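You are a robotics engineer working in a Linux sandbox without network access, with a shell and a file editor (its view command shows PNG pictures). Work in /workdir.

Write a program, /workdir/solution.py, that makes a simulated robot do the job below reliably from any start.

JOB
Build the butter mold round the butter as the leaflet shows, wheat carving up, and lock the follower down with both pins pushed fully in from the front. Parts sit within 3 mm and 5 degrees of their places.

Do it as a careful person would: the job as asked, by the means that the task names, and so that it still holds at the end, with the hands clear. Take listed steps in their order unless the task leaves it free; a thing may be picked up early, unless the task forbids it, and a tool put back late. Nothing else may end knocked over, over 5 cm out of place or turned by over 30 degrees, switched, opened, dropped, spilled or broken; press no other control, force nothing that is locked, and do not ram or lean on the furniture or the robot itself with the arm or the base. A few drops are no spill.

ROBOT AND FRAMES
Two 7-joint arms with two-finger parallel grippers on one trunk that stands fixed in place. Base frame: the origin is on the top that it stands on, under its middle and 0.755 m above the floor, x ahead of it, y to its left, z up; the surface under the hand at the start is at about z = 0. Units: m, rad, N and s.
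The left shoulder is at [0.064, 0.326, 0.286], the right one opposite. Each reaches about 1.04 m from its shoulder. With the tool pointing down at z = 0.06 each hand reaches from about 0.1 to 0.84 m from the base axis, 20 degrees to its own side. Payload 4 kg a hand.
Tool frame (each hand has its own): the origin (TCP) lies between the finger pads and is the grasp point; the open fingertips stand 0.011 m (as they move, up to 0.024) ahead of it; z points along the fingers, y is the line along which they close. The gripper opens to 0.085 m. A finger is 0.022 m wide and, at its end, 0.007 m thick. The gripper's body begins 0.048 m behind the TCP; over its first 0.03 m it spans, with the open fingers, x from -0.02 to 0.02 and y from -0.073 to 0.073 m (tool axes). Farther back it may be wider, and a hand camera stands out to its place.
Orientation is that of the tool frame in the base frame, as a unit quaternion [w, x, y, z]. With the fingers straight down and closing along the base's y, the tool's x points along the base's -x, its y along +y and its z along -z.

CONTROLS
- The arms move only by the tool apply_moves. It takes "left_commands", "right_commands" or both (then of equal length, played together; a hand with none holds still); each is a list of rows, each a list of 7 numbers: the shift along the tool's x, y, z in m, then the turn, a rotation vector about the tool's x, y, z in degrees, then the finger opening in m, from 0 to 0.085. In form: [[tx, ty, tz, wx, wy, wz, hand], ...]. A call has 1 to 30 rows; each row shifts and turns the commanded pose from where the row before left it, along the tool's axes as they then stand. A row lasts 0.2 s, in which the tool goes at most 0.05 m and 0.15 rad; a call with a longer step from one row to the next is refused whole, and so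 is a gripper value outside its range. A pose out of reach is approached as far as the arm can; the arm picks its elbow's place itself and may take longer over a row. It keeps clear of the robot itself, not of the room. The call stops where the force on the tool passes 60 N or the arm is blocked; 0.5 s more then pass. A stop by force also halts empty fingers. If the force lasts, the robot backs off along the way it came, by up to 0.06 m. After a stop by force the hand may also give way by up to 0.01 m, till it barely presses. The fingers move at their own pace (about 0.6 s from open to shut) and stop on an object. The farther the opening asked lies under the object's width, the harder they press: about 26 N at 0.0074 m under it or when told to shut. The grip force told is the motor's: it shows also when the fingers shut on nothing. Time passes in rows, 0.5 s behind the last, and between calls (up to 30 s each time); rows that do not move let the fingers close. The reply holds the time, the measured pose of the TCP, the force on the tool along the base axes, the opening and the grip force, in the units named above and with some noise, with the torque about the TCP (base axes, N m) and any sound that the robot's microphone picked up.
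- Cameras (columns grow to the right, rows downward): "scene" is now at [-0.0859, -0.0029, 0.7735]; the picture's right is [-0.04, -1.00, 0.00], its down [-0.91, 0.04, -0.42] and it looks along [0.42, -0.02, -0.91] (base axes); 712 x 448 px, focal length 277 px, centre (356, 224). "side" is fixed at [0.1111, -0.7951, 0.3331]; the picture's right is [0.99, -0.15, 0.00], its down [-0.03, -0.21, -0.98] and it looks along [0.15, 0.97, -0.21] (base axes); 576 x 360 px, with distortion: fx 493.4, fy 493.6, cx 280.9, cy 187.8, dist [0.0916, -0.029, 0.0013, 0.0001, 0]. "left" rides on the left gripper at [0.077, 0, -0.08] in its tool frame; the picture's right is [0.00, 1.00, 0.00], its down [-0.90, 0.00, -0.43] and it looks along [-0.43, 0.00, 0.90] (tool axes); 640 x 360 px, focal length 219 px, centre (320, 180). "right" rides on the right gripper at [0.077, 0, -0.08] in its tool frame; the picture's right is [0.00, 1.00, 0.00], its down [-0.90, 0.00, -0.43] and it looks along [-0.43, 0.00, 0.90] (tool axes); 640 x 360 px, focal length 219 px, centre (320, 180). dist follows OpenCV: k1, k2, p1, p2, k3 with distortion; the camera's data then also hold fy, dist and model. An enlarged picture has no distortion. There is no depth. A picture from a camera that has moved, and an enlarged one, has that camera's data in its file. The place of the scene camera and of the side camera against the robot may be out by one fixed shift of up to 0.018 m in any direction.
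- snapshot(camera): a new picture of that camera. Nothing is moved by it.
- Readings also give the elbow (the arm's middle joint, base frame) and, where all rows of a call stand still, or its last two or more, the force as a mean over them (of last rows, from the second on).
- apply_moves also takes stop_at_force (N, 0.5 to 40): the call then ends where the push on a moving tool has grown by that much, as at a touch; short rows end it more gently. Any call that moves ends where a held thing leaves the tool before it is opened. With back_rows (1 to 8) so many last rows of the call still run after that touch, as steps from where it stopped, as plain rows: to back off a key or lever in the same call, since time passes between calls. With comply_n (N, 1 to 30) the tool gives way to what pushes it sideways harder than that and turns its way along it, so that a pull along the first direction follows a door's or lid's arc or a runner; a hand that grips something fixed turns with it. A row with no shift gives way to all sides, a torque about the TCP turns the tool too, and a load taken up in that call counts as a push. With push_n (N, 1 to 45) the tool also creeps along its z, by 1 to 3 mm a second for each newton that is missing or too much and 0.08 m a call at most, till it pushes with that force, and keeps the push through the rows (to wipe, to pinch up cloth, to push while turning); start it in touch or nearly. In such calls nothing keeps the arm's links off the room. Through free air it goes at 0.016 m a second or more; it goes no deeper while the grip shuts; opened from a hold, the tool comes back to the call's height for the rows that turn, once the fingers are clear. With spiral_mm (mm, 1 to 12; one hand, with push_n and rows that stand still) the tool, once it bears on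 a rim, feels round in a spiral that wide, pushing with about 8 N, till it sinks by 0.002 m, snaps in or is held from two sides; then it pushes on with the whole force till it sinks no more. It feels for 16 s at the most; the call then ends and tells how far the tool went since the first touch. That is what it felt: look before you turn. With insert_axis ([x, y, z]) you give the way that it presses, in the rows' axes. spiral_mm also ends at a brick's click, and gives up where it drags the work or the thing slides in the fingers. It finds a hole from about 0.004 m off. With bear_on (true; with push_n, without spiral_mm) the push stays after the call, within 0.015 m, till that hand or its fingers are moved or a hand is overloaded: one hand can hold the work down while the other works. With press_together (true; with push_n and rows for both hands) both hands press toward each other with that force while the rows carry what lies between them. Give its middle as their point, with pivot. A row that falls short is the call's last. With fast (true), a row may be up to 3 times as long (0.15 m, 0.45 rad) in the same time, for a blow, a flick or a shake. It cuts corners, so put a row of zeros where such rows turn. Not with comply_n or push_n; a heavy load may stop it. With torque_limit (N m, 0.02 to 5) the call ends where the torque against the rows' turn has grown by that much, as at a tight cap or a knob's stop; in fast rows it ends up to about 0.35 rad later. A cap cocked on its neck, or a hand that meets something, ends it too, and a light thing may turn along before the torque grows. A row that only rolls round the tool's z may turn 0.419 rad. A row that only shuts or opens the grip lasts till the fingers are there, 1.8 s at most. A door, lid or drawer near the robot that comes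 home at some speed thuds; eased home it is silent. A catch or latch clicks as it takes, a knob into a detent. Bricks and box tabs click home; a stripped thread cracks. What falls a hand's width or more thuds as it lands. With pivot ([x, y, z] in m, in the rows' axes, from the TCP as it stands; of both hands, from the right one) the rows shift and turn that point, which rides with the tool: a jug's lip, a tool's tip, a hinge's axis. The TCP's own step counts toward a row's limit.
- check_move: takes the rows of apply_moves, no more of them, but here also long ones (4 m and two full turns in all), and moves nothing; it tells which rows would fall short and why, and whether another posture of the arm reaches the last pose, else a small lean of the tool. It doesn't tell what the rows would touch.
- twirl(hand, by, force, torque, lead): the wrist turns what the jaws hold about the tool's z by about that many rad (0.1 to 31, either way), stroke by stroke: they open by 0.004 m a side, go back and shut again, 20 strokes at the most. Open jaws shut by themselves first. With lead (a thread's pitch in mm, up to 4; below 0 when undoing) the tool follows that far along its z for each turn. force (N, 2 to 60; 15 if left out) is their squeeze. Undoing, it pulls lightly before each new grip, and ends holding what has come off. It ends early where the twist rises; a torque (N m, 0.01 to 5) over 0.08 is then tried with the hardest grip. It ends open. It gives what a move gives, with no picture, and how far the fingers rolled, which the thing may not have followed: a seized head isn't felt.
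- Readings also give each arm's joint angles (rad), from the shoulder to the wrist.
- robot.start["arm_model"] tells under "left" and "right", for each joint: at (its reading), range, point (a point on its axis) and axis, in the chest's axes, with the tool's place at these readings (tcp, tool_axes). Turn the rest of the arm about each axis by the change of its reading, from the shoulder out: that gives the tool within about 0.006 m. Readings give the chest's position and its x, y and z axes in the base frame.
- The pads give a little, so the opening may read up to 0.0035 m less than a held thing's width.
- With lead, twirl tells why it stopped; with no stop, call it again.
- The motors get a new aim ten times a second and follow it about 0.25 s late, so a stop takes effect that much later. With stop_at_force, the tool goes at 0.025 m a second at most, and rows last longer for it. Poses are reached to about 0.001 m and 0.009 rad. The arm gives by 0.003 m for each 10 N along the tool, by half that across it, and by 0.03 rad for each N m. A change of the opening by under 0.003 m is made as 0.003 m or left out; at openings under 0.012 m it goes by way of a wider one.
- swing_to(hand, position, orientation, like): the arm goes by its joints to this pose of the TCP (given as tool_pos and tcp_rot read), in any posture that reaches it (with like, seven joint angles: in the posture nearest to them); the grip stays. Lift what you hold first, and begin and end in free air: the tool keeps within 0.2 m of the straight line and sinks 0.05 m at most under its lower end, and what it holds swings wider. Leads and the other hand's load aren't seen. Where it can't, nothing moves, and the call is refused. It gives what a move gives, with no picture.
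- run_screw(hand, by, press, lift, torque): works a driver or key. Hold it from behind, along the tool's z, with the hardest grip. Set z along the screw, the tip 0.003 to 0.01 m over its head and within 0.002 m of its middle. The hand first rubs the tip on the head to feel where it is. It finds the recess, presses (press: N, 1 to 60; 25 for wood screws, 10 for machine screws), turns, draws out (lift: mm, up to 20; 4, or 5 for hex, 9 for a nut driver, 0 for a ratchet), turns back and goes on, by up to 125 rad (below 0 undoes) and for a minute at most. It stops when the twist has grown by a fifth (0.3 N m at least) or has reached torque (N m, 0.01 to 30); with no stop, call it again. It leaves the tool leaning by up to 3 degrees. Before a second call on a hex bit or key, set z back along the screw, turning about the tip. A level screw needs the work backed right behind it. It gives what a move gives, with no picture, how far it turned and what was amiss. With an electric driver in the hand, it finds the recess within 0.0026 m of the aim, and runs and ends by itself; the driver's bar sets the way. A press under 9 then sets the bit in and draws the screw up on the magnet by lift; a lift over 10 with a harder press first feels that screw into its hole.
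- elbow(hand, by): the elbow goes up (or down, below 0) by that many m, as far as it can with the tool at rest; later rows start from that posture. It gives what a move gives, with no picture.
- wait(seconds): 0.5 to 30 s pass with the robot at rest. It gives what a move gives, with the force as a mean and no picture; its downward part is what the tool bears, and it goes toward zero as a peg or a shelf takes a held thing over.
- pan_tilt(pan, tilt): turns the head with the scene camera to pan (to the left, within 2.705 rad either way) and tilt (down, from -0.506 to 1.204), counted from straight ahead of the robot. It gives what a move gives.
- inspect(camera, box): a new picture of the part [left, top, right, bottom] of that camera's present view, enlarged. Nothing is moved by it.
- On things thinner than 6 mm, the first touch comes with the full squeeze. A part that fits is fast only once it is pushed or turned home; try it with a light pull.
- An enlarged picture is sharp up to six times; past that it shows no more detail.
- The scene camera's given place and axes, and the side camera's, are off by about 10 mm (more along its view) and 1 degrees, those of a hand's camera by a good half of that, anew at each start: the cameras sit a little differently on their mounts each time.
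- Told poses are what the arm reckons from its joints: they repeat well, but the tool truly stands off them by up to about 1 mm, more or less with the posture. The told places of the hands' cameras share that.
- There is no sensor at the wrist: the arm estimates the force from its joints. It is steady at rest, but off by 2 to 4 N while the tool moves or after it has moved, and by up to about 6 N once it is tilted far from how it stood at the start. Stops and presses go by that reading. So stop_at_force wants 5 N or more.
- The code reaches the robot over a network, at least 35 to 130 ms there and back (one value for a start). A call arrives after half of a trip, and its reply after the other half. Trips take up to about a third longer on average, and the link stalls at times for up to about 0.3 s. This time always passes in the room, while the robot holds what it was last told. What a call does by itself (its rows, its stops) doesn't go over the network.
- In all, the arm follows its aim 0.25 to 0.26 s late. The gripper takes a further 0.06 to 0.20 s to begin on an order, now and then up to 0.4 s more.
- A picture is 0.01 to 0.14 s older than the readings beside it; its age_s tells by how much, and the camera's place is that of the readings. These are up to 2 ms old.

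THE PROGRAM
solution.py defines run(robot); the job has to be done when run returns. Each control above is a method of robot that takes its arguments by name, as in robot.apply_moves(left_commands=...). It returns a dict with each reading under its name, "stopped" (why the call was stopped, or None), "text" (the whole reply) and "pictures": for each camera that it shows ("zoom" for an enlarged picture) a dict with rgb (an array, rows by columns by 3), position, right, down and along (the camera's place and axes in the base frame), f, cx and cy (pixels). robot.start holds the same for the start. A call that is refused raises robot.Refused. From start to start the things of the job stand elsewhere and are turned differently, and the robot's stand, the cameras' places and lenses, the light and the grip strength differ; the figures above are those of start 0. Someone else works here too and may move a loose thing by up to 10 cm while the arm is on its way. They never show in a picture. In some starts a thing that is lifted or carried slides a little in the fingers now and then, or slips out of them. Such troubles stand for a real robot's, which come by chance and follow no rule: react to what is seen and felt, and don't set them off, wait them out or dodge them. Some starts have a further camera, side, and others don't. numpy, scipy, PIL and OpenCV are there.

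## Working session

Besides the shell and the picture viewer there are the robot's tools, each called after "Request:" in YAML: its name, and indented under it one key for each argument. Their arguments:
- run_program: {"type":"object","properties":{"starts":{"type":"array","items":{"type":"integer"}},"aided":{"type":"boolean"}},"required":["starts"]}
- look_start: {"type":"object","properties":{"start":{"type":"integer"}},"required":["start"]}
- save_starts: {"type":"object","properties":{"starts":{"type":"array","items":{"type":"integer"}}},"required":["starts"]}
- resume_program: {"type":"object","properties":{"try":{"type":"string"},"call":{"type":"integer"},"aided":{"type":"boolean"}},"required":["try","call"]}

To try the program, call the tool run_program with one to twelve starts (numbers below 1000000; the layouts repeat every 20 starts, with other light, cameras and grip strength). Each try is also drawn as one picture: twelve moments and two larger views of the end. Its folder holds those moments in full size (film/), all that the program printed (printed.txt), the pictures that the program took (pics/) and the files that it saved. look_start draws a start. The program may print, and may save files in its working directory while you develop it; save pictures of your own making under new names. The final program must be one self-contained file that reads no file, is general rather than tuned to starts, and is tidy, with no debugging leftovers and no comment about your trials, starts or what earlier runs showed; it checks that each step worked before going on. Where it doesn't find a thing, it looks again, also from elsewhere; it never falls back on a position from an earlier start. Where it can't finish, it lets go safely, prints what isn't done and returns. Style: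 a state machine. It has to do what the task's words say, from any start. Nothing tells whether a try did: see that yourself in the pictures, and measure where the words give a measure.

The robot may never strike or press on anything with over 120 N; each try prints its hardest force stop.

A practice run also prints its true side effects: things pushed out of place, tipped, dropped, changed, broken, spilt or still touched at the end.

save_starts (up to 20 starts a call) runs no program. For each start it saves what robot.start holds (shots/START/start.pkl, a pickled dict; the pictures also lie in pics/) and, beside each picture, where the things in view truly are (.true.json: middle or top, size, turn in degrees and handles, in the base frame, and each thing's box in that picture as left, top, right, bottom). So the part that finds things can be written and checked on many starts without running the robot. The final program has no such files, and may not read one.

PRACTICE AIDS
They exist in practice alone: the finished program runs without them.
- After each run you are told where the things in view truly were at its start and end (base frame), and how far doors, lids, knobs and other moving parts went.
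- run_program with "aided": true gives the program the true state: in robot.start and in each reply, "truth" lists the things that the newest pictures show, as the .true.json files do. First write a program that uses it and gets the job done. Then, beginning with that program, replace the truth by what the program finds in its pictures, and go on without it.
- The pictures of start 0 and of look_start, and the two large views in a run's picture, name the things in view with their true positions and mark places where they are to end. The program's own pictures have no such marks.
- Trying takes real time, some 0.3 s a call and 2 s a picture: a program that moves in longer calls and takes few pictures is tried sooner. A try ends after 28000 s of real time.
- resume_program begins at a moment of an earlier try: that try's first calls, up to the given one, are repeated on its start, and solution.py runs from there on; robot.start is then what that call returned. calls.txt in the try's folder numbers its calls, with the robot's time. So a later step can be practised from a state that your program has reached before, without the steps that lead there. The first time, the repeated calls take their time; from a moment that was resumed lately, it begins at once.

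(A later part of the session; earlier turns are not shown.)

```bash
cd /workdir && cat src/e_job.py | head -520
```

```text
# ---------------------------------------------------------------- finding things

WORK_MIDDLE, WORK_EXTENT = (0.28, 0.0), (0.22, 0.47)
SURE = 0.5              # the belief from which a thing counts as seen
LOOSE = spread(8, 8, 8, 6, 6, 6)
FIXED = np.zeros(6)


@dataclass(eq=False)
class Part:
    kind: Kind
    pose: np.ndarray
    surveyed: bool = False

    @property
    def solid(self):
        return self.pose, self.kind.shape.bulk

    @property
    def corners(self):
        return apply(self.pose, self.kind.shape.corners)

    @property
    def extent(self):
        return np.array([self.corners.min(0), self.corners.max(0)])

    @property
    def middle(self):
        return self.extent.mean(0)

    def in_sight(self, view, solids):
        return view.shows(apply(self.pose, self.kind.shape.core), solids).mean() > 0.5

    def sunk_in(self, solids):
        """Whether much of the part would lie within other things."""
        points = apply(self.pose, self.kind.shape.core[::9])
        return np.mean([clearance(point[None], solids) < 0 for point in points]) >= 0.2

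    def covers(self, other):
        """Whether the other's middle lies on this part, as seen from above."""
        return clearance(np.array([[*other.middle[:2], self.middle[2]]]), [self.solid]) < 10 * MM


def around(points, margin):
    """The corners of a box that holds the points with a margin."""
    return cloud(np.stack([points.min(0) - margin, points.max(0) + margin], -1)[None], 10.0)


def levelled(pose, height):
    """The pose set upright at a height, with its x turned away from the robot."""
    yaw = np.degrees(np.arctan2(pose[1, 0], pose[0, 0]))
    return shift(*pose[:2, 3], height) @ turn('z', (yaw + 90) % 180 - 90)


def best_fit(kind, guesses, views, doubt, reach, solids=(), rating=belief):
    """Fit a part from each guess; gives the belief and the pose of the best fit."""
    poses = [fit(kind.shape, guess, views, doubt, reach, solids) for guess in guesses]
    return surest((rating(kind.shape, kind.tint, pose, views, solids), pose) for pose in poses)


def surest(fits):
    return max(fits, key=lambda found: found[0])


def loose_fit(kind, guesses, views, doubt, reach, solids):
    """The best fit of a part that lies about."""
    sure, pose = best_fit(kind, guesses, views, doubt, reach, solids, lone_belief)
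    return sure, rolled_level(pose) if kind is PIN else pose


def staying_level(pose, any_height):
    """The doubt about a part that lies level like this."""
    plumb = np.abs(pose[2, :3]) > 0.5
    return LOOSE * np.r_[~plumb | any_height, plumb]


def righted(kind, pose):
    """The pose tipped about the part's middle until one of its axes stands plumb."""
    axis = pose[:3, np.abs(pose[2, :3]).argmax()]
    tipping = np.cross(axis * np.sign(axis[2]), UP)
    middle = shift(*Part(kind, pose).middle)
    return middle @ twist(np.r_[0, 0, 0, unit(tipping) * np.arcsin(np.linalg.norm(tipping))]) @ inv(middle) @ pose


def resting_fit(kind, guesses, views, reach, solids):
    """Fit a part from nearby. A small tilt hardly shows, so it counts as level unless a tilt fits clearly better."""
    if kind is PIN:
        return loose_fit(kind, guesses, views, LOOSE, reach, solids)
    upright = [righted(kind, guess) for guess in guesses]
    level = surest(loose_fit(kind, [pose], views, staying_level(pose, True), reach, solids) for pose in upright)
    leaning = [*guesses, *(level[1] @ turn(axis, degrees) for degrees in (10, -10) for axis in 'xy')]
    tilted = loose_fit(kind, leaning, views, LOOSE, reach, solids)
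    clearly = tilted[0] > level[0] + 0.04 and apart(tilted[1], righted(kind, tilted[1]))[1] > 6.5
    return tilted if clearly else level


def held_fit(kind, pose, tool, views, solids):
    """Fit a part that may have slid in the fingers, or tipped between them."""
    def tipped(pivot, axes, most, step):
        turns = [turn(axis, degrees) for axis in axes for degrees in range(-most, most + 1, step)]
        return [pose @ pivot @ tipping @ inv(pivot) for tipping in turns]

    slid = [shift(z=-slide * MM) @ pose for slide in range(-4, 29, 4)]
    slid += [shift(*side * MM * tool[:3, 0]) @ pose for side in (5, -5)]
    if kind is PIN:
        from_side = len(views) > 1
        guesses = tipped(shift(kind.grip.offsets[0] * MM), 'y', 32, 4) + slid if from_side else slid
        views = [view.yellows(kind.tint) for view in views]
        return best_fit(kind, guesses, views, spread(3, 1, 4, 0, 5 * from_side, 1), 4 * MM, solids)
    if kind is FOLLOWER:
        guesses = tipped(shift(z=43 * MM), 'xy', 24, 6) + slid
        return best_fit(kind, guesses, views, spread(2, 2, 4, 4, 4, 4), 4 * MM, solids)
    doubt = spread(3, 0.5, 4, 0.5, 4, 0.5)
    sure, found = best_fit(kind, [pose], views, doubt, 4 * MM, solids)
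    if sure < 0.8 or apart(found, pose)[0] > 2 * MM:
        sure, found = best_fit(kind, slid, views, doubt, 4 * MM, solids)
    if sure < 0.7:
        guesses = [found, *tipped(shift(*apply(inv(pose) @ tool, [0, 0, 0.011])), 'y', 88, 8)]
        sure, found = best_fit(kind, guesses, views, doubt, 4 * MM, solids)
    return sure, found


def seated_fit(kind, goal, others, views, doubt, solids):
    """Fit a part at its goal or at other likely poses; a pin, anywhere on its way in."""
    if kind is PIN:
        others, doubt = [goal @ shift(-out * MM) for out in range(4, 45, 4)], spread(4, 1, 1, 0, 1, 1)
    return best_fit(kind, [goal, *others], views, doubt, 3.5 * MM, solids)


def blank(kind, pose, views, solids):
    """Whether the part is the block, and its upper face lacks the wheat: dark marks that lie askew to the grain."""
    if kind is not BLOCK:
        return False
    face = apply(pose, np.stack(np.meshgrid(np.arange(-38, 39), np.arange(-17, 18), [12]), -1)[:, :, 0] * MM)
    marks = []
    for view in views:
        light = np.log(view.sample(view.project(face)).mean(-1) + 0.02).astype(np.float32)
        dark = cv2.morphologyEx(light, cv2.MORPH_BLACKHAT, np.ones((1, 9)))
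        marks += list(dark.ravel()[view.shows(face.reshape(-1, 3), [*solids, (pose, BLOCK_SHAPE.boxes)])] > 0.1)
    return len(marks) > 500 and np.mean(marks) < 0.1


def free_fit(kind, near, views, slab, solids):
    """Fit a part that may lie any way up, at a pose or somewhere near it."""
    def evidence(found):
        return found[0] * sum(len(view.outline(kind.shape, found[1], solids)[0]) for view in views) ** 0.5

    guesses = [Part(kind, near)]
    sights = [view.yellows(kind.tint) for view in views] if kind is PIN else views
    for pose in hunt(kind.shape, kind.tint, sights, guesses[0].middle, apply(slab, BOARD_CORNERS), solids):
        part = Part(kind, pose)
        if len(guesses) < 9 and all(cdist(part.corners, other.corners).min(1).max() > 9 * MM for other in guesses):
            guesses += [part, Part(kind, flipped(kind, pose))]
    for view in views[:2]:
        level = search(kind, view, guesses[0].middle, (0.12, 0.12), [BOARD_TOP, 0.0], solids, 2)
        guesses += [Part(kind, pose) for _, pose in level[:2]]
    sure, pose = max((loose_fit(kind, [part.pose], views, LOOSE, 7 * MM, solids) for part in guesses), key=evidence)
    if kind in (BLOCK, BUTTER) and pose[2, 2] < 0:
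        pose = flipped(kind, pose)
    return sure, flipped(kind, pose) if blank(kind, pose, views, solids) else pose


def search(kind, view, middle, extent, grounds, solids=(), count=5):
    """Parts of a kind lying around a middle, on one of the ground heights: (belief, pose), the surest first.

    The first way to lie, on the first ground, is how the parts come; the others count for less.
    """
    found = []
    for unusual, (ground, rest) in enumerate(itertools.product(grounds, kind.rests)):
        for place in spot(view, rest.plan, ground + rest.top, kind.tint, middle, extent, count):
            guesses = [place @ shift(z=ground) @ pose for pose in rest.poses]
            doubt = LOOSE if kind is SLAB else staying_level(guesses[0], False)
            sure, pose = loose_fit(kind, guesses, [view], doubt, 6 * MM, solids)
            if sure > SURE and not Part(kind, pose).sunk_in(solids):
                found.append((0.8 * sure if unusual else sure, pose))
    return sorted(found, key=lambda item: -item[0])


def sight_slab(view, middle, extent):
    """The slab's pose as a camera sees it that may sit nearer or further off than told; None if it isn't seen."""
    found = []
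    for error in (0, 12, -12, 24, -24, 36, -36):
        found += search(SLAB, view, middle, extent, [BOARD_TOP + error * MM], count=3)
        if found and surest(found)[0] > 0.8:
            break
    return surest(found)[1] if found else None


def hand_eye(views, sightings):
    """A camera's correction on its mount, and the slab's pose, from the slab as seen in each view."""
    def unpack(values):
        return twist(values[:6]), levelled(sightings[0], SLAB_TOP) @ twist([*values[6:8], 0, 0, 0, values[8]])

    def misses(values):
        mount, slab = unpack(values)
        seen = [untwist(inv(slab) @ view.pose @ mount @ inv(view.pose) @ pose) for view, pose in zip(views, sightings)]
        return np.r_[np.ravel(seen / spread(1, 1, 1, 1, 1, 0.5)), values[:6] / spread(6, 6, 12, 1, 1, 1)]

    return unpack(least_squares(misses, np.zeros(9), loss='soft_l1').x)


# ---------------------------------------------------------------- the job

@dataclass(eq=False)
class Grasp:
    cost: float
    name: tuple             # tells this way of taking the part from the others: how the hand stands, and where
    arm: Arm
    grip: Grip
    variant: np.ndarray     # the turn of the part that leaves its look unchanged, under which it is taken
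    hold: np.ndarray        # the tool's pose in the part's axes
    back: np.ndarray        # the side from which the tool comes, in the part's axes
    place: np.ndarray       # where the part is let go, in the slab's axes


def choices(kind):
    """The turns under which a part may be taken, and the hand's leans and yaws on it; each with its cost."""
    if kind is PIN:
        turns = [(lean, yaw, abs(lean) * 0.015 + (yaw == 0) * 0.4) for lean in (0, 20, -20) for yaw in (180, 0)]
        return [(turn('x', roll), abs(roll) * 0.015) for roll in (0, 25, -25)], turns
    turns = [(lean, 0, abs(lean) * 0.03) for lean in (0, 20, -20, 35, -35)]
    return [(np.eye(4), 0), (HALF_TURN, 0)], turns + [(0, 90, 0.18)] * (kind is FOLLOWER)


class GiveUp(Exception):
    pass


class Job:
    """The state machine: each state is a method that returns the next state."""

    TRIES = 12

    def __init__(self, robot):
        self.rig = Rig(robot)
        self.slab = None            # the pose of the slab's top
        self.placed = {}            # the steps done: their parts' poses in the slab's axes
        self.mold = SLAB            # the look of the slab with these parts
        self.intact = 0.0           # how well the last pictures bore that look out
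        self.loose = []             # the parts known to lie about
        self.stands = []            # the emptied racks and cradles
        self.mistaken = []          # what looked like a part from afar only
        self.rechecked = []         # the steps that were gone back to
        self.step = self.part = self.grasp = self.push = self.holding = None
        self.tries, self.failed_grasps = 0, []

    def run(self):
        state = self.prepare
        try:
            while state:
                state = state()
        except (GiveUp, self.rig.robot.Refused) as reason:
            self.give_up(reason)

    # ------------------------------------------------------------ what is where

    def parts(self):
        """Everything known to stand there, but for the part at hand."""
        built = [Part(step.kind, self.slab @ pose) for step, pose in self.placed.items()]
        return [Part(SLAB, self.slab), *built, *(part for part in self.loose if part is not self.part)]

    def solids(self):
        return [part.solid for part in self.parts()]

    def obstacles(self):
        return [*self.solids(), *self.stands, (shift(self.slab[0, 3]), FENCE)]

    def skyline(self, start, end, margin=0.13):
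        """The height of the tallest thing near the way from one pose to another."""
        way = np.linspace(start[:2, 3], end[:2, 3], 20)
        corners = np.vstack([part.corners for part in [*self.parts(), *self.loose]])
        near = np.linalg.norm(corners[:, None, :2] - way, axis=-1).min(1) < margin
        return corners[near, 2].max(initial=SLAB_TOP)

    def way(self, start, end, hanging=0.025):
        """Waypoints over everything, for a tool with something hanging that far below it."""
        return route(start, end, self.skyline(start, end) + hanging + 0.03)

    def park(self, *arms):
        for arm in arms:
            arm.park(self.skyline(arm.aim, arm.parking) + 0.06 if self.slab is not None else 0.3)

    def work_area(self):
        return around(np.array([[*WORK_MIDDLE, 0.04]]), np.array([*WORK_EXTENT, 0.04]))

    def other_views(self):
        """Pictures from elsewhere, for when the scene camera doesn't show a thing."""
        yield self.rig.scene.look()
        for arm in self.rig.arms:
            for x, y in ((0.26, 0.26), (0.30, 0.05), (0.24, -0.16)):
                tool = shift(x, y * arm.side, 0.24) @ turn('z', 180) @ DOWN
                if arm.reaches(*route(arm.aim, tool, 0.24)):
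                    arm.travel(*route(arm.aim, tool, 0.24))
                    yield arm.camera.look()
            self.park(arm)

    def pin_out(self):
        """If the part at hand is a pin in its hole: how far it sticks out of its place. Else None."""
        local = inv(self.slab @ self.step.place) @ self.part.pose
        in_line = np.linalg.norm(local[1:3, 3]) < 11 * MM and local[0, 0] > np.cos(np.radians(20))
        return -local[0, 3] if self.step.kind is PIN and in_line and -local[0, 3] < PIN_TRAVEL else None

    def before_mold(self):
        """The solids that may hide some of the mold."""
        return [part.solid for part in {*self.loose, self.part} if part]

    def measure_mold(self, view):
        """Follow the mold, which stands loose, in a picture of the working hand. Tells whether enough of it shows."""
        doubt, solids = spread(3, 3, 0.7, 0.1, 0.1, 1), self.before_mold()
        if len(view.outline(self.mold.shape, self.slab, solids)[0]) < 240:
            return False
        sure, pose = best_fit(self.mold, [self.slab], [view], doubt, 5 * MM, solids)
        if sure < 0.7:
            for _, found in search(self.mold, view, self.slab[:3, 3], (0.12, 0.12), [BOARD_TOP], solids)[:1]:
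                sure, pose = best_fit(self.mold, [self.slab, levelled(found, SLAB_TOP)], [view], doubt, 5 * MM, solids)
        if sure > SURE:
            self.slab = pose
        return sure > SURE

    def align(self, view):
        """Correct a picture's pose by the mold in it. Tells whether the mold is where it was."""
        fit(self.mold.shape, self.slab, [view], FIXED, 4 * MM, self.before_mold(), spread(2, 2, 2, 0.15, 0.15, 0.15))
        return support(self.mold.shape, self.slab, [view], self.before_mold()) > 0.6

    def all_views(self, arm):
        """The mold and the part at hand, seen by the working hand, from the side by the other, and by the head."""
        own = arm.camera.look()
        self.measure_mold(own)
        corners = np.vstack([Part(SLAB, self.slab).corners, around(self.part.corners, 0.01)])
        others = [camera.look(corners) for camera in (self.rig.other(arm).camera, self.rig.scene)]
        aligned = list(filter(self.align, others))
        self.intact = support(self.mold.shape, self.slab, [own, *others], self.before_mold())
        return [own, *aligned]

    def watch(self, arm):
        """Bring a hand to where its camera looks at the mold from the side."""
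        middle = self.slab[:3, 3] + [-0.03 if self.step.kind is PIN else 0, 0, 0.05]
        for x, y, z in ((0.12, 0.33, 0.23), (0.16, 0.38, 0.25), (0.06, 0.40, 0.27)):
            tool = arm.camera.facing(middle + [x, y * arm.side, z], middle)
            if apart(arm.aim, tool)[0] < 0.02 or (arm.reaches(tool) and arm.travel(tool)):
                return

    def overlook(self, arm):
        """Bring a hand upright over the mold, its camera on another side each time."""
        pin = self.step.kind is PIN
        height = max(0.16, self.skyline(arm.aim, self.slab, 0.08) + 0.05, self.part.corners[:, 2].max() + 0.05)
        ahead = 0 if pin else heading(arm.aim)
        for yaw in (90 * arm.side, -90 * arm.side, 180) if pin else (0, 90, -90):
            tool = shift(self.slab[0, 3] - 0.025 * pin, self.slab[1, 3], height) @ turn('z', ahead + yaw) @ DOWN
            way = at_height(arm.aim, max(arm.aim[2, 3], height)), tool
            if arm.reaches(*way):
                arm.travel(*way)
                yield

    # ------------------------------------------------------------ states: getting ready

    def prepare(self):
        self.rig.turn_head(0.0, 1.13)
        self.park(*self.rig.arms)
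        return self.find_slab

    def find_slab(self):
        scene_view = self.rig.scene.look(self.work_area())
        for view in itertools.chain([scene_view], self.other_views()):
            if (pose := sight_slab(view, WORK_MIDDLE, WORK_EXTENT)) is not None:
                self.slab = levelled(pose, SLAB_TOP)
                break
        else:
            raise GiveUp('the slab was not found')
        for arm in self.rig.arms:
            self.park(self.rig.other(arm))
            if not any(self.calibrate(arm) for _ in range(3)):
                raise GiveUp(f'the {arm.name} camera does not show the slab')
        self.park(*self.rig.arms)
        self.calibrate_scene()
        return self.next_step

    def calibrate(self, arm):
        """Learn how a hand's camera sits, by looking at the slab from all sides."""
        arm.camera.mount, views, sightings = np.eye(4), [], []
        ahead = arm.azimuth(self.slab @ DOWN) + 180 * arm.side
        for y, z, yaw in ((0.06, 0.19, 0), (0, 0.19, 130), (0, 0.16, 45),
                          (0, 0.19, -45), (0, 0.16, -130), (-0.06, 0.18, 0)):
            tool = shift(self.slab[0, 3], self.slab[1, 3] + y * arm.side, z) @ turn('z', ahead + yaw * arm.side) @ DOWN
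            arm.travel(*route(arm.aim, tool, z))
            view = arm.camera.look()
            if (pose := sight_slab(view, self.slab[:3, 3], (0.06, 0.06))) is not None:
                views.append(view)
                sightings.append(pose if (inv(levelled(pose, 0)) @ pose)[0, 0] > 0 else pose @ HALF_TURN)
                self.slab = levelled(pose, SLAB_TOP)
        if len(views) < 4:
            return False
        mount, slab = hand_eye(views, sightings)
        told = views[0].pose
        for view in views:
            view.pose = view.pose @ mount
        self.slab = fit(SLAB_SHAPE, slab, views, spread(3, 3, 0, 0, 0, 1), 3 * MM,
                        mount_doubt=spread(3, 3, 3, 0.5, 0.5, 0.5))
        arm.camera.mount = inv(told) @ views[0].pose
        arm.camera.learn_grey(self.slab, views)
        return support(SLAB_SHAPE, self.slab, views) > 0.7

    def calibrate_scene(self):
        view = self.rig.scene.look(self.work_area())
        told = view.pose
        if (pose := sight_slab(view, self.slab[:3, 3], (0.06, 0.06))) is not None:
            view.pose = shift(*self.slab[:3, 3] - pose[:3, 3]) @ told
            fit(SLAB_SHAPE, self.slab, [view], FIXED, 4 * MM, mount_doubt=spread(12, 12, 15, 0.8, 0.8, 0.8))
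            self.rig.scene.mount = inv(told) @ view.pose
            self.rig.scene.learn_grey(self.slab, [view])

    # ------------------------------------------------------------ states: fetching a part

    def next_step(self):
        self.step = next((step for step in STEPS if step not in self.placed), None)
        self.part, self.tries, self.failed_grasps = None, 0, []
        return self.find_part if self.step else self.finish

    def count_try(self):
        self.tries += 1
        if self.tries > self.TRIES:
            raise GiveUp(f'{self.step.name} could not be found or put in')

    def find_part(self):
        self.park(*self.rig.arms)
        self.part, kind = None, self.step.kind
        later = {step.kind for step in STEPS[STEPS.index(self.step):] if step in self.placed}
        if later & {LONG, PIN} - {kind}:
            raise GiveUp(f'{self.step.name} has not stayed in its place, and other parts lock it')
        if self.tries and self.back_to_displaced():
            return self.check
        view = self.rig.scene.look(self.work_area())
        self.loose = [part for part in self.loose if self.still_there(part, view)]
        for other in dict.fromkeys(step.kind for step in STEPS if step.kind is not PIN or kind is PIN or self.tries):
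            self.take_stock(other, view, [BOARD_TOP])
        for view in itertools.chain([view], self.other_views()):
            if not self.candidates():
                self.take_stock(kind, view, [BOARD_TOP, 0.0, SLAB_TOP])
            if self.candidates():
                return self.plan_grasp
        self.count_try()
        self.part, self.mistaken = Part(kind, self.slab @ shift(0.035, 0.2 * (self.tries % 3 - 1))), []
        return self.survey

    def survey(self):
        """Look all round the place where the part at hand was last, as it isn't there or lies in some odd way."""
        self.park(*self.rig.arms)
        kind, middle, views = self.step.kind, self.part.middle, []
        self.loose = [part for part in self.loose if part is not self.part]
        arm = min(self.rig.arms, key=lambda arm: abs(np.linalg.norm(middle[:2] - arm.shoulder[:2]) - 0.45))
        ahead = arm.azimuth(shift(*middle) @ DOWN)
        for yaw in (45, 135, 225, 315):
            tool = shift(*middle[:2], 0.2) @ turn('z', ahead + yaw * arm.side) @ DOWN @ shift(0.05)
            for lane in (0.17, 0.28):
                way = route(arm.aim, shift(x=max(0.0, lane - tool[0, 3])) @ tool, 0.2)
                if arm.reaches(*way):
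                    arm.travel(*way)
                    views.append(arm.camera.look())
                    break
        solids = [*self.solids(), *self.lookalikes()]
        sure, pose = free_fit(kind, self.part.pose, views, self.slab, solids) if len(views) > 1 else (0.0, None)
        if sure < SURE:
            self.mistaken.append(self.part)
            return self.find_part
        self.part = Part(kind, nearest_twin(kind, pose, self.part.pose), surveyed=True)
        self.loose = [part for part in self.loose if not (part.kind is kind and part.covers(self.part))]
        if state := self.judge():
            return state
        self.loose.append(self.part)
        return self.find_part

    def lookalikes(self):
        """Solids round what would pass for a loose pin: the other pin, should it have slid out, and pale rims."""
        for step, pose in self.placed.items() if self.step.kind is PIN else ():
            if step.kind is PIN:
                yield self.slab @ pose @ shift(-0.018), PIN_SHAPE.bulk
            elif step.kind is LONG:
                yield self.slab @ pose, LONG_SHAPE.bulk + [-4 * MM, 4 * MM]

    def candidates(self):
        """The parts that would do for this step, the nearest to the mold first."""
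        return sorted((part for part in self.loose if part.kind is self.step.kind),
                      key=lambda part: np.linalg.norm(part.middle - self.slab[:3, 3]))

    def still_there(self, part, view):
        solids = [other.solid for other in self.parts() if other is not part]
        if (part.surveyed and part.kind is self.step.kind) or not part.in_sight(view, solids):
            return True
        sure, pose = best_fit(part.kind, [part.pose], [view], spread(4, 4, 2, 1, 1, 2), 4 * MM, solids)
        return sure > SURE and apart(pose, part.pose)[0] < 7 * MM

    def take_stock(self, kind, view, grounds):
        """Add the parts of a kind that a picture shows and that aren't known yet."""
        def missing():
            wanted = sum(step.kind is kind and step not in self.placed for step in STEPS)
            return wanted > sum(part.kind is kind for part in self.loose)

        if missing():
            for _, pose in search(kind, view, WORK_MIDDLE, WORK_EXTENT, grounds, self.solids(), count=8):
                part = Part(kind, pose)
                known = any(other.kind is kind and other.covers(part) for other in self.loose + self.mistaken)
                afloat = part.corners[:, 2].min() > SLAB_TOP - 8 * MM and not Part(SLAB, self.slab).covers(part)
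                if missing() and part.in_sight(view, self.solids()) and not afloat and not known:
                    self.loose.append(part)

    def room(self, points, obstacles):
        """How far the points of a hand at the part keep from the obstacles; not at all if they touch the ground."""
        ground = min(self.part.corners[:, 2].min(), BOARD_TOP)
        return clearance(points, obstacles) if points[:, 2].min() > ground + 1 * MM else -np.inf

    def hand_room(self, tool):
        return self.room(apply(tool, cloud(hand_boxes(self.grasp.grip.opening), 0.008)), self.obstacles())

    def grasps(self, arms, grip, beside=()):
        """The ways to take the part at hand in that grip and put it in its place."""
        variants, turns = choices(self.step.kind)
        obstacles, hand = self.obstacles(), cloud(hand_boxes(grip.opening), 0.008)
        for offset, tips, (lean, yaw, turn_cost) in itertools.product(grip.offsets, grip.tips, turns):
```

```bash
cd /workdir && sed -n 520,1030p src/e_job.py
```

```text
        for offset, tips, (lean, yaw, turn_cost) in itertools.product(grip.offsets, grip.tips, turns):
            hold = grip.hold(offset, tips, lean, yaw)
            hold_cost = turn_cost + abs(offset) * 0.01 + 1.2 * grip.tips.index(tips) + 3 * (1 - self.part.pose[2, 2])
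            points = apply(hold, hand)
            places = self.places(points, obstacles)
            for v, (variant, variant_cost) in enumerate(variants):
                source = self.part.pose @ variant
                taking = self.room(apply(source, points), [*obstacles, *beside])
                for (place, putting), arm in itertools.product(places, arms):
                    room, tools = min(taking, putting), (source @ hold, self.slab @ place @ hold)
                    ease = min(arm.ease(shift(z=z) @ tool) for tool in tools for z in (0, 0.08))
                    if room > -1 * MM and ease > -0.4:
                        winding = abs(arm.winding(tools[0]) - arm.winding(tools[1]))
                        cost = hold_cost + variant_cost + 0.001 * winding - ease - 250 * min(room, 4 * MM)
                        yield Grasp(cost, ((arm.name, lean, yaw, v), offset), arm, grip, variant, hold, UP, place)

    def places(self, points, obstacles):
        """Where the part may be let go, each with the room for the hand's points; a pin as far in as they allow."""
        def rooms(places):
            return [(place, clearance(apply(self.slab @ place, points), obstacles)) for place in places]

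        if self.step.kind is not PIN:
            return rooms([self.step.place, self.step.place @ HALF_TURN])
        short_of_home = rooms(shift(-out * MM) @ self.step.place for out in (8, 10, 12, 14))
        return [(place, room) for place, room in short_of_home if room > 1.5 * MM][:1]

    def rescues(self):
        """The ways to take the part at hand where it lies awkwardly: with less slack, or to hand it over."""
        kind, obstacles = self.step.kind, [*self.obstacles(), self.part.solid]
        for grasp in self.grasps(self.rig.arms, replace(kind.grip, slack=0.004)):
            yield replace(grasp, cost=grasp.cost + 1)
        for g, grip in enumerate(kind.rescues if self.pin_out() is None else ()):
            hand = cloud(hand_boxes(grip.opening), 0.008)
            for offset, tips, lean, yaw in itertools.product(grip.offsets, grip.tips, (0, 20, -20, 45, -45), (0, 180)):
                hold = grip.hold(offset, tips, lean, yaw)
                for variant in kind.twins:
                    tool = self.part.pose @ variant @ hold
                    room = self.room(apply(tool, hand), obstacles) if tool[2, 2] < -0.65 else -np.inf
                    for arm in self.rig.arms if room > 0 else ():
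                        taking = min(arm.ease(shift(z=z) @ tool) for z in (0, 0.08))
                        cost = (3 + abs(lean) * 0.02 + abs(offset) * 0.01 + 0.6 * (grip.tips.index(tips) + g)
                                + 2 * (1 + tool[2, 2]) - 400 * min(room, 5 * MM))
                        name = (arm.name, g), offset
                        for ease, meeting in self.meetings(arm, grip, hold):
                            if (ease := min(ease, taking)) > -0.4:
                                yield Grasp(cost - ease, name, arm, grip, variant, hold, -hold[:3, 2], meeting)

    def meetings(self, giver, grip, hold):
        """Places for handing the part over, with the two hands leaning alike; each with its ease."""
        usual, taker, side = self.step.kind.grip, self.rig.other(giver), grip.axes[:3, 2]
        across, up = unit(side - UP), unit(side + UP + 1e-3 * grip.axes[:3, 0])
        tipped = turn('z', 90 - 90 * giver.side) @ frame(rotation=[np.cross(across, up), across, up])
        for x, yaw in itertools.product((0.33, 0.39), (0, 25, -25, 45, -45)):
            pose = shift(x, np.clip(self.part.middle[1], -0.18, 0.18), 0.19) @ turn('z', yaw) @ tipped
            taking = max(taker.ease(pose @ usual.hold(0, usual.tips[0], 0, turned)) for turned in (0, 180))
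            yield min(giver.ease(pose @ hold), taking) - 0.005 * abs(yaw), inv(self.slab) @ pose

    def choose(self, grasps, way):
        """Settle on a grasp for which the arm reaches all the way: one of the best, else of a sample of the rest."""
        def cost(grasp):
            alike = sum((name[0] == grasp.name[0]) + (name == grasp.name) for name in self.failed_grasps)
            return grasp.cost + 0.35 * alike

        ranked = sorted(grasps, key=cost)
        for self.grasp in ranked[:15] + ranked[15::len(ranked) // 60 + 1]:
            if self.grasp.arm.reaches(*way()):
                return True
        return False

    def plan_grasp(self):
        def whole_way():
            viewpoint, tool = self.viewpoint(), self.taking()
            return [*self.way(self.grasp.arm.aim, viewpoint), at_height(self.taking(0.04), viewpoint[2, 3]), tool,
                    *self.carrying(tool), *self.lining_up()]

        self.count_try()
        self.park(*self.rig.arms)
        for self.part in self.candidates():
            if self.part.surveyed and self.plan_push():
                return self.push_clear
            rescues = self.rescues() if self.part.surveyed else ()
            if self.choose([*self.grasps(self.rig.arms, self.step.kind.grip), *rescues], whole_way):
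                return self.approach
            if not self.part.surveyed:
                return self.survey
        self.loose = [part for part in self.loose if part.kind is not self.step.kind]
        return self.find_part

    def finger_room(self, pose):
        """The most room that the hand would have in its usual grip, if the part at hand lay at that pose."""
        grip, obstacles = self.step.kind.grip, self.obstacles()
        hand = cloud(hand_boxes(grip.opening), 0.008)
        return max(clearance(apply(pose @ twin @ grip.hold(offset, grip.tips[0]), hand), obstacles)
                   for offset in grip.offsets for twin in self.step.kind.twins)

    def pushes(self):
        """The shut fingers' starts and ends for sliding the part at hand to a roomy place, else to a roomier one."""
        part, obstacles, fingers = self.part, self.obstacles(), cloud(hand_boxes(0.0), 0.008)
        body, halves = apply(part.pose, cloud(part.kind.shape.bulk)), part.kind.shape.corners.max(0)
        gap, lengths = clearance(body, obstacles), np.arange(0.03, 0.16, 0.015)
        aims = [np.array([1, slant, 0]) for slant in (0, 0.09, -0.09, 0.18, -0.18, 0.26, -0.26)]
        helps = (lambda slide: self.finger_room(slide @ part.pose) > 3 * MM,
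                 lambda slide: clearance(apply(slide, body), obstacles) > gap + 10 * MM)
        for helpful, length, aim, side in itertools.product(helps, lengths, aims, range(4)):
            facing = levelled(part.pose, BOARD_TOP) @ turn('z', 90 * side)
            way = facing[:3, :3] @ unit(aim)
            slides = [shift(*distance * way) for distance in np.linspace(0, length, 8)]
            if not (on_board(inv(self.slab) @ slides[-1] @ part.pose) and helpful(slides[-1])):
                continue
            behind = facing @ shift(*-(halves[side % 2] + 0.019) * aim) @ shift(z=0.004 + fingertip(0.0))
            for start in (behind @ turn('z', yaw) @ DOWN for yaw in (90, -90)):
                if all(clearance(apply(slide, body), obstacles) > min(gap, 3 * MM) - 0.5 * MM
                       and clearance(apply(slide @ start, fingers), obstacles) > 2.5 * MM for slide in slides):
                    yield start, shift(*(length + 0.009) * way) @ start

    def plan_push(self):
        """Settle on a push, if the part at hand lies flat on the board and leaves the fingers no room."""
        pose = self.part.pose
        flat = self.step.kind in (BLOCK, BUTTER) and pose[2, 2] > 0.99 and abs(pose[2, 3] - BOARD_TOP) < 4 * MM
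        for start, end in self.pushes() if flat and self.finger_room(pose) < 1.5 * MM else ():
            for arm in self.rig.arms:
                if arm.ease(start) > 0.3 and arm.reaches(*self.way(arm.aim, start), end):
                    self.push = arm, start, end
                    return True
        return False

    def push_clear(self):
        arm, start, end = self.push
        arm.travel(*self.way(arm.aim, shift(z=0.04) @ start), opening=0.0)
        if arm.move(start, step=0.005, guard=7):
            arm.move(end, step=0.003, guard=6)
            self.part.pose = shift(*(arm.aim - start)[:3, 3]) @ self.part.pose
            arm.move(shift(*0.008 * unit((start - end)[:3, 3])) @ arm.aim, step=0.008)
        arm.move(shift(z=0.04) @ arm.aim, step=0.015)
        return self.survey

    def taking(self, back=0.0):
        """The tool's pose at the part at hand, or that far back on its way there."""
        return self.part.pose @ self.grasp.variant @ shift(*back * self.grasp.back) @ self.grasp.hold

    def handing(self):
        return self.grasp.grip in self.step.kind.rescues

    def viewpoint(self):
        """A pose for a first look at the part at hand, from a little to the side."""
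        tool = self.taking(0.09)
        over = at_height(tool, max(self.skyline(tool, tool) + 0.055, tool[2, 3]))
        aside = [shift(*0.05 * side * unit(tool[:3, 1] * [1, 1, 0])) @ over for side in (1, -1)]
        return max(aside, key=lambda pose: self.grasp.arm.ease(pose) + 8 * min(pose[0, 3], 0.25) - 2 * abs(pose[1, 3]))

    def lining_up(self):
        """The tool's poses with the part lined up before its place, and in its place."""
        end = self.slab @ self.grasp.place @ self.grasp.hold
        if self.handing():
            return [end, end]
        if self.step.kind is PIN:
            return [self.slab @ shift(-PIN_TRAVEL) @ self.step.place @ self.grasp.hold, end]
        return [shift(z=self.step.kind.hover) @ end, end]

    def carrying(self, start):
        """Waypoints for carrying the part from a pose to well over its place."""
        end = shift(z=0.045 if self.step.kind is PIN else 0.03) @ self.lining_up()[0]
        hanging = end[2, 3] - apply(end @ inv(self.grasp.hold), self.step.kind.shape.corners)[:, 2].min()
        return self.way(start, end, max(hanging, 0.025))

    def approach(self):
        """Look at the part from two sides on the way down to it."""
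        arm, part, kind = self.grasp.arm, self.part, self.step.kind
        viewpoint = self.viewpoint()
        arm.travel(*self.way(arm.aim, viewpoint), opening=self.grasp.grip.opening)
        if apart(arm.pose, viewpoint)[0] > 10 * MM:
            return self.grasp_failed(arm.touching)
        solids, planned = self.solids(), part.pose
        first = arm.camera.look(around(part.corners, 0.03))
        sure, pose = resting_fit(kind, [planned], [first], 8 * MM, solids)
        found = [] if part.surveyed else search(kind, first, part.middle, (0.03, 0.03), [BOARD_TOP, 0.0], solids, 3)
        if found and found[0][0] > sure + 0.01:
            sure, pose = found[0][0], nearest_twin(kind, found[0][1], planned)
        if sure < SURE:
            return self.not_seen()
        part.pose = pose
        if apart(part.pose, planned)[0] > 0.025 or apart(part.pose, planned)[1] > 25:
            return self.plan_grasp
        overs = [self.taking(back) for back in self.standoff() + np.linspace(0, 0.06, 7)]
        over = next((tool for tool in overs if self.hand_room(tool) > 4 * MM), overs[-1])
        if arm.travel(at_height(over, max(arm.aim[2, 3], over[2, 3])), step=0.02):
            arm.move(over, step=0.005, guard=10)
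        if apart(arm.pose, over)[0] > 4 * MM:
            return self.grasp_failed(arm.touching)
        second = arm.camera.look(around(part.corners, 0.012))
        guesses = [shift(*depth * MM * unit(first.eye - part.middle)) @ part.pose for depth in (0, 5, -5, 10, -10)]
        _, pose = resting_fit(kind, guesses, [first, second], 4 * MM, solids)
        if belief(kind.shape, kind.tint, pose, [second], solids) < SURE or blank(kind, pose, [first, second], solids):
            return self.not_seen()
        part.pose = pose
        return self.take

    def standoff(self):
        """How far back on its way the fingertips are well clear of the part at hand."""
        grasp = self.grasp
        tips = apply(grasp.hold, [0, 0, fingertip(grasp.grip.opening)])
        return max(((self.step.kind.shape.corners - tips) @ grasp.back).max() + 0.012, 0.02)

    def grasp_failed(self, touched=True):
        self.failed_grasps.append(self.grasp.name)
        return self.survey if touched else self.plan_grasp

    def not_seen(self):
        """A part that was just seen from all sides may only be hard to see from where this grasp has the camera."""
        return self.grasp_failed() if self.part.surveyed else self.survey

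    def take(self):
        arm, part, kind = self.grasp.arm, self.part, self.step.kind
        over, tool = self.taking(self.standoff()), self.taking()
        if self.hand_room(tool) < -1.5 * MM:
            return self.plan_grasp
        if not arm.move(over, tool, step=0.005, guard=7):
            arm.move(over)
            return self.grasp_failed()
        sure, pose = best_fit(kind, [part.pose], [arm.camera.look()], spread(4, 4, 1, 1, 1, 3), 5 * MM, self.solids())
        if sure < 0.7 * SURE or apart(pose, part.pose)[0] > 4 * MM:
            arm.move(over)
            return self.not_seen()
        if kind is BUTTER:
            arm.pinch(kind.grip.width)
        else:
            arm.grip(0.0)
        if not self.holds():
            arm.grip(self.grasp.grip.opening)
            arm.move(over)
            return self.grasp_failed()
        if kind.stand is not None and self.tries == 1:
            self.stands.append((part.pose, kind.stand))
        self.loose.remove(part)
        self.holding, self.mistaken = tool, []
        return self.carry if self.pin_out() is None else self.straighten_pin

    def holds(self):
        return self.grasp.arm.holds(self.grasp.grip.width)

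    def hand_over(self):
        """Take the part from the hand that holds it out, in the grip for putting it in."""
        given, giver, taker = self.grasp, self.grasp.arm, self.rig.other(self.grasp.arm)
        self.part.pose = giver.pose @ inv(given.hold)
        grasps = self.grasps([taker], self.step.kind.grip, giver.solids[:1])
        if self.choose(grasps, lambda: [self.taking(0.09), self.taking()]) and self.close_in(giver):
            giver.grip(given.grip.opening)
            giver.move(giver.aim @ shift(z=-0.06), step=0.015)
            giver.travel(giver.parking)
            self.holding = self.slab @ SPARE_PLACE @ self.grasp.hold
            return self.carry
        taker.travel(taker.aim @ shift(z=-0.07), taker.parking)
        self.grasp = given
        return self.put_back if self.holds() else self.dropped

    def close_in(self, giver):
        """Look at the part in the giver's hand, and grip it. Tells whether the other hand has it."""
        arm, part, views = self.grasp.arm, self.part, [giver.camera.look()]
        for back in (0.09, self.standoff()):
            if not arm.travel(self.taking(back), opening=self.grasp.grip.opening):
                return False
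            views.append(arm.camera.look(around(part.corners, 0.02)))
            guesses = [part.pose, *(part.pose @ turn(axis, degrees) for axis in 'xyz' for degrees in (6, -6))]
            sure, part.pose = best_fit(part.kind, guesses, views, LOOSE, 6 * MM)
            if sure < SURE:
                return False
        if not arm.move(self.taking(self.standoff()), self.taking(), step=0.005, guard=7):
            return False
        arm.grip(0.0)
        if not self.holds():
            arm.grip(self.grasp.grip.opening)
        return self.holds()

    # ------------------------------------------------------------ states: putting it in

    def carry(self):
        arm = self.grasp.arm
        arm.move(shift(z=0.015) @ arm.aim, step=0.008)
        for _ in range(2):
            way = self.carrying(arm.aim)
            if not self.holds() or arm.travel(*way) or apart(arm.pose, way[-1])[0] < 0.02:
                break
            arm.rise(way[0][2, 3])
        if not self.holds():
            return self.dropped
        if apart(arm.pose, way[-1])[0] > 0.03:
            return self.put_back
        if self.handing():
            return self.hand_over
        self.watch(self.rig.other(arm))
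        return self.insert

    def dropped(self):
        print(f'{self.step.name} slipped out of the fingers; looking for it')
        arm, self.holding = self.grasp.arm, None
        self.part.pose = arm.pose @ inv(self.grasp.hold)
        arm.move(shift(z=0.03) @ arm.aim, opening=self.grasp.grip.opening)
        return self.check if np.linalg.norm((self.part.pose - self.slab)[:2, 3]) < 0.07 else self.survey

    def measure_hold(self):
        """See how the part sits in the fingers, where it may have slid. Tells whether it was seen."""
        arm, kind, needed = self.grasp.arm, self.step.kind, SURE
        if kind is BUTTER:      # its soft outline fits wrong poses fairly well, too
            kind, needed = replace(kind, shape=butter_shape(arm.width / MM)), 0.65
        self.part.pose = arm.pose @ inv(self.grasp.hold)
        sure, pose = held_fit(kind, self.part.pose, arm.pose, self.all_views(arm), self.solids())
        if sure > needed:
            self.part.pose, self.grasp.hold = pose, inv(pose) @ arm.pose
        return sure > needed

    def pass_over_mold(self):
        """Measure the mold from above, for a hand whose camera shows little of it from before the holes."""
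        arm, here, over = self.grasp.arm, self.grasp.arm.aim, shift(0.028, 0, 0.085) @ self.lining_up()[1]
        corner = at_height(here, over[2, 3])
        if arm.reaches(corner, over):
            arm.travel(corner, over, step=0.025)
            self.measure_mold(arm.camera.look())
            arm.travel(corner, here, step=0.015)

    def insert(self):
        arm, kind = self.grasp.arm, self.step.kind
        for attempt in range(5):
            if kind is PIN and self.holds() and not self.measure_mold(arm.camera.look()):
                self.pass_over_mold()
            if not self.holds():
                return self.dropped
            if not self.measure_hold():
                arm.travel(shift(z=0.01) @ arm.aim)
                continue
            start, end = self.lining_up()
            if self.hand_room(end) < -4 * MM or apart(arm.aim, start)[1] > 35:
                break
            if attempt == 0 or apart(arm.aim, start)[0] > 4 * MM:
                arm.travel(at_height(start, max(start[2, 3], arm.aim[2, 3])), start, step=0.015)
                if not (self.holds() and self.measure_hold()):
                    continue
                start, end = self.lining_up()
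            if (self.slide_in if kind in (FOLLOWER, PIN) else self.lower)(start, end) or not self.holds():
                return self.let_go
            arm.travel(start, step=0.01)
        return self.put_back

    def lower(self, start, end):
        """Lower the part gently; a wall that meets a rim feels round for its groove. Tells whether it got there."""
        arm, kind = self.grasp.arm, self.step.kind
        seat = shift(z=-kind.press) @ end
        arm.move(shift(z=-0.003) @ start, seat, step=0.002, guard=7)
        for radius in (1.5, 2.0, 2.5) if kind in (SHORT, LONG) else ():
            if apart(arm.pose, end)[0] < 2 * MM or not self.holds():
                break
            bearing = at_height(end, arm.pose[2, 3] - 2 * MM)
            around_it = [shift(*point) @ bearing for point in circle(np.zeros(3), UP, radius * MM, 10)]
            arm.move(bearing, *around_it, *around_it[1:], bearing, guard=16)
            arm.move(seat, step=0.002, guard=7)
        return apart(arm.pose, end)[0] < 2.5 * MM

    def slide_in(self, start, end):
        """Slide in a part, looking on the way: at a rim it would tip, or tip the walls, with hardly any force."""
        arm, hold, intact, way = self.grasp.arm, self.grasp.hold, self.intact, unit(end[:3, 3] - start[:3, 3])
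        arm.move(shift(*0.003 * way) @ start, shift(*0.018 * way) @ start, step=0.002, guard=7)
        if self.rig.readings['stopped'] or not self.measure_hold():
            return False
        if apart(hold, self.grasp.hold)[1] > 4 or self.intact < 0.8 * intact:
            return False
        arm.move(shift(z=-self.step.kind.press) @ end, step=0.003, guard=7)
        return apart(arm.pose, end)[0] < 2.5 * MM

    def straighten_pin(self):
        """Line up a pin that hangs in the front wall, and slide it on. Lifting it would lift the mold."""
        arm, out, self.holding = self.grasp.arm, self.pin_out(), None
        self.watch(self.rig.other(arm))
        if self.measure_hold():
            drawn_back = self.slab @ shift(-out - 4 * MM) @ self.step.place @ self.grasp.hold
            arm.move(drawn_back, self.lining_up()[1], step=0.002, guard=7)
        return self.let_go

    def put_back(self):
        """Return the part to where it was taken, to take it anew."""
        arm = self.grasp.arm
        self.failed_grasps.append(self.grasp.name)
        arm.travel(*self.way(arm.aim, shift(z=0.04) @ self.holding, 0.09))
        arm.move(self.holding, step=0.005, guard=7)
        arm.grip(self.grasp.grip.opening)
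        self.part.pose, self.holding = arm.pose @ inv(self.grasp.hold), None
        return self.survey

    def let_go(self):
        arm, kind = self.grasp.arm, self.step.kind
        self.part.pose = arm.pose @ inv(self.grasp.hold)
        arm.grip(self.grasp.grip.opening)
        self.holding = None
        if kind is PIN:
            arm.move(self.slab @ shift(-0.022) @ inv(self.slab) @ arm.aim, step=0.01)
        arm.move(shift(z=0.02) @ arm.aim, step=0.008)
        return self.check

    def check(self):
        """See whether the part that was let go sits in its place; where it doesn't show, look from other sides."""
        arm, kind = self.grasp.arm, self.step.kind
        for _ in self.overlook(arm):
            views = self.all_views(arm)
            goal = nearest_twin(kind, self.slab @ self.step.place, self.part.pose)
            others = [self.part.pose, shift(z=4 * MM) @ goal, shift(z=8 * MM) @ goal]
            sure, pose = seated_fit(kind, goal, others, views, spread(3, 3, 3, 3, 3, 3), self.solids())
            if sure > SURE:
                break
        else:
            return self.survey
        self.part.pose = flipped(kind, pose) if blank(kind, pose, views[:1], self.solids()) else pose
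        return self.judge() or self.survey

    def judge(self):
        """The next state, if the part at hand sits in its place or is a pin that only needs a push."""
        pose, out = self.part.pose, self.pin_out()
        if out is not None and out > 1.2 * MM:
            return self.push_pin if out < PIN_BORNE else None
        distance, angle = apart(nearest_twin(self.step.kind, self.slab @ self.step.place, pose), pose)
        if distance < 2.5 * MM and angle < 4:
            self.placed[self.step] = inv(self.slab) @ pose
            self.mold = mold_of(self.placed)
            return self.next_step
        return None

    def push_pin(self):
        """Push the pin home with the side of the shut fingers."""
        self.count_try()
        home, out, worker = self.slab @ self.step.place, self.pin_out(), self.grasp.arm
        for arm, yaw in itertools.product((worker, self.rig.other(worker)), (180, 0)):
            if arm is not self.grasp.arm:
                self.park(worker, arm)
                self.grasp.arm = arm
            fingers = shift(-0.054 - 0.011, 0, fingertip(0.0) - 0.007) @ turn('z', yaw) @ DOWN
            behind, end = home @ shift(-out - 0.010) @ fingers, home @ shift(2.5 * MM) @ fingers
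            over = at_height(behind, 0.17)
            there = self.way(arm.aim, over) if arm is not worker else [at_height(arm.aim, 0.17), over]
            if arm.reaches(*there, behind, end):
                arm.travel(*there, opening=0.0)
                if arm.travel(behind, step=0.02):
                    arm.move(end, step=0.0015, guard=6)
                arm.move(behind, over, step=0.02)
                arm.grip(0.03)
                self.watch(self.rig.other(arm))
                return self.check
        raise GiveUp(f'{self.step.name} is out of reach for pushing')

    # ------------------------------------------------------------ states: ending

    def finish(self):
        self.park(*self.rig.arms)
        if self.back_to_displaced():
            return self.check
        print('The mold is built and both pins are in.')
        return None

    def back_to_displaced(self):
        """With the hands clear, look at the walls, follower and pins; go back to the step of one that has moved."""
        view = self.rig.scene.look(around(Part(SLAB, self.slab).corners, 0.05))
        self.align(view)
        built = {step: Part(step.kind, self.slab @ pose) for step, pose in self.placed.items()}
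        for step, part in built.items():
            if step.kind in (BLOCK, BUTTER) or self.rechecked.count(step) > 1:
                continue
            solids = [Part(SLAB, self.slab).solid, *(other.solid for other in built.values() if other is not part)]
            sure, pose = seated_fit(step.kind, part.pose, [], [view], spread(2, 2, 1, 1, 1, 1), solids)
            if sure < SURE or apart(pose, part.pose)[0] > 2.5 * MM:
                del self.placed[step]
                self.step, self.part, self.tries, self.mold = step, part, 0, mold_of(self.placed)
                self.rechecked.append(step)
                return True
        return False

    def give_up(self, reason):
        try:
            if self.holding is not None:
                self.put_back()
            self.park(*self.rig.arms)
        except self.rig.robot.Refused:
            print('The arms could not be moved aside.')
        print(f'Stopped: {reason}. Not done:', ', '.join(step.name for step in STEPS if step not in self.placed))


def on_board(pose):
    """Whether a pose, in the slab's axes, lies well within the board's edges."""
    return (np.abs(pose[:3, 3] - BOARD_CORNERS.mean(0)) < np.ptp(BOARD_CORNERS, axis=0) / 2 - 0.025)[:2].all()


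def rolled_level(pose):
    """The pose of a round thing, rolled about its x so that its y lies level."""
    return pose @ turn('x', np.degrees(np.arctan2(-pose[2, 1], pose[2, 2])))


def flipped(kind, pose):
    """The pose turned upside down, end over end, with the body of the part staying in its place."""
    return pose @ shift(z=10 * MM if kind is FOLLOWER else Part(kind, np.eye(4)).extent[:, 2].sum()) @ turn('y', 180)


def nearest_twin(kind, pose, other):
    """Of the poses under which a part looks the same, the one nearest to another."""
    return pose if kind is PIN else min((pose, pose @ HALF_TURN), key=lambda twin: apart(twin, other)[1])


def run(robot):
    Job(robot).run()
```

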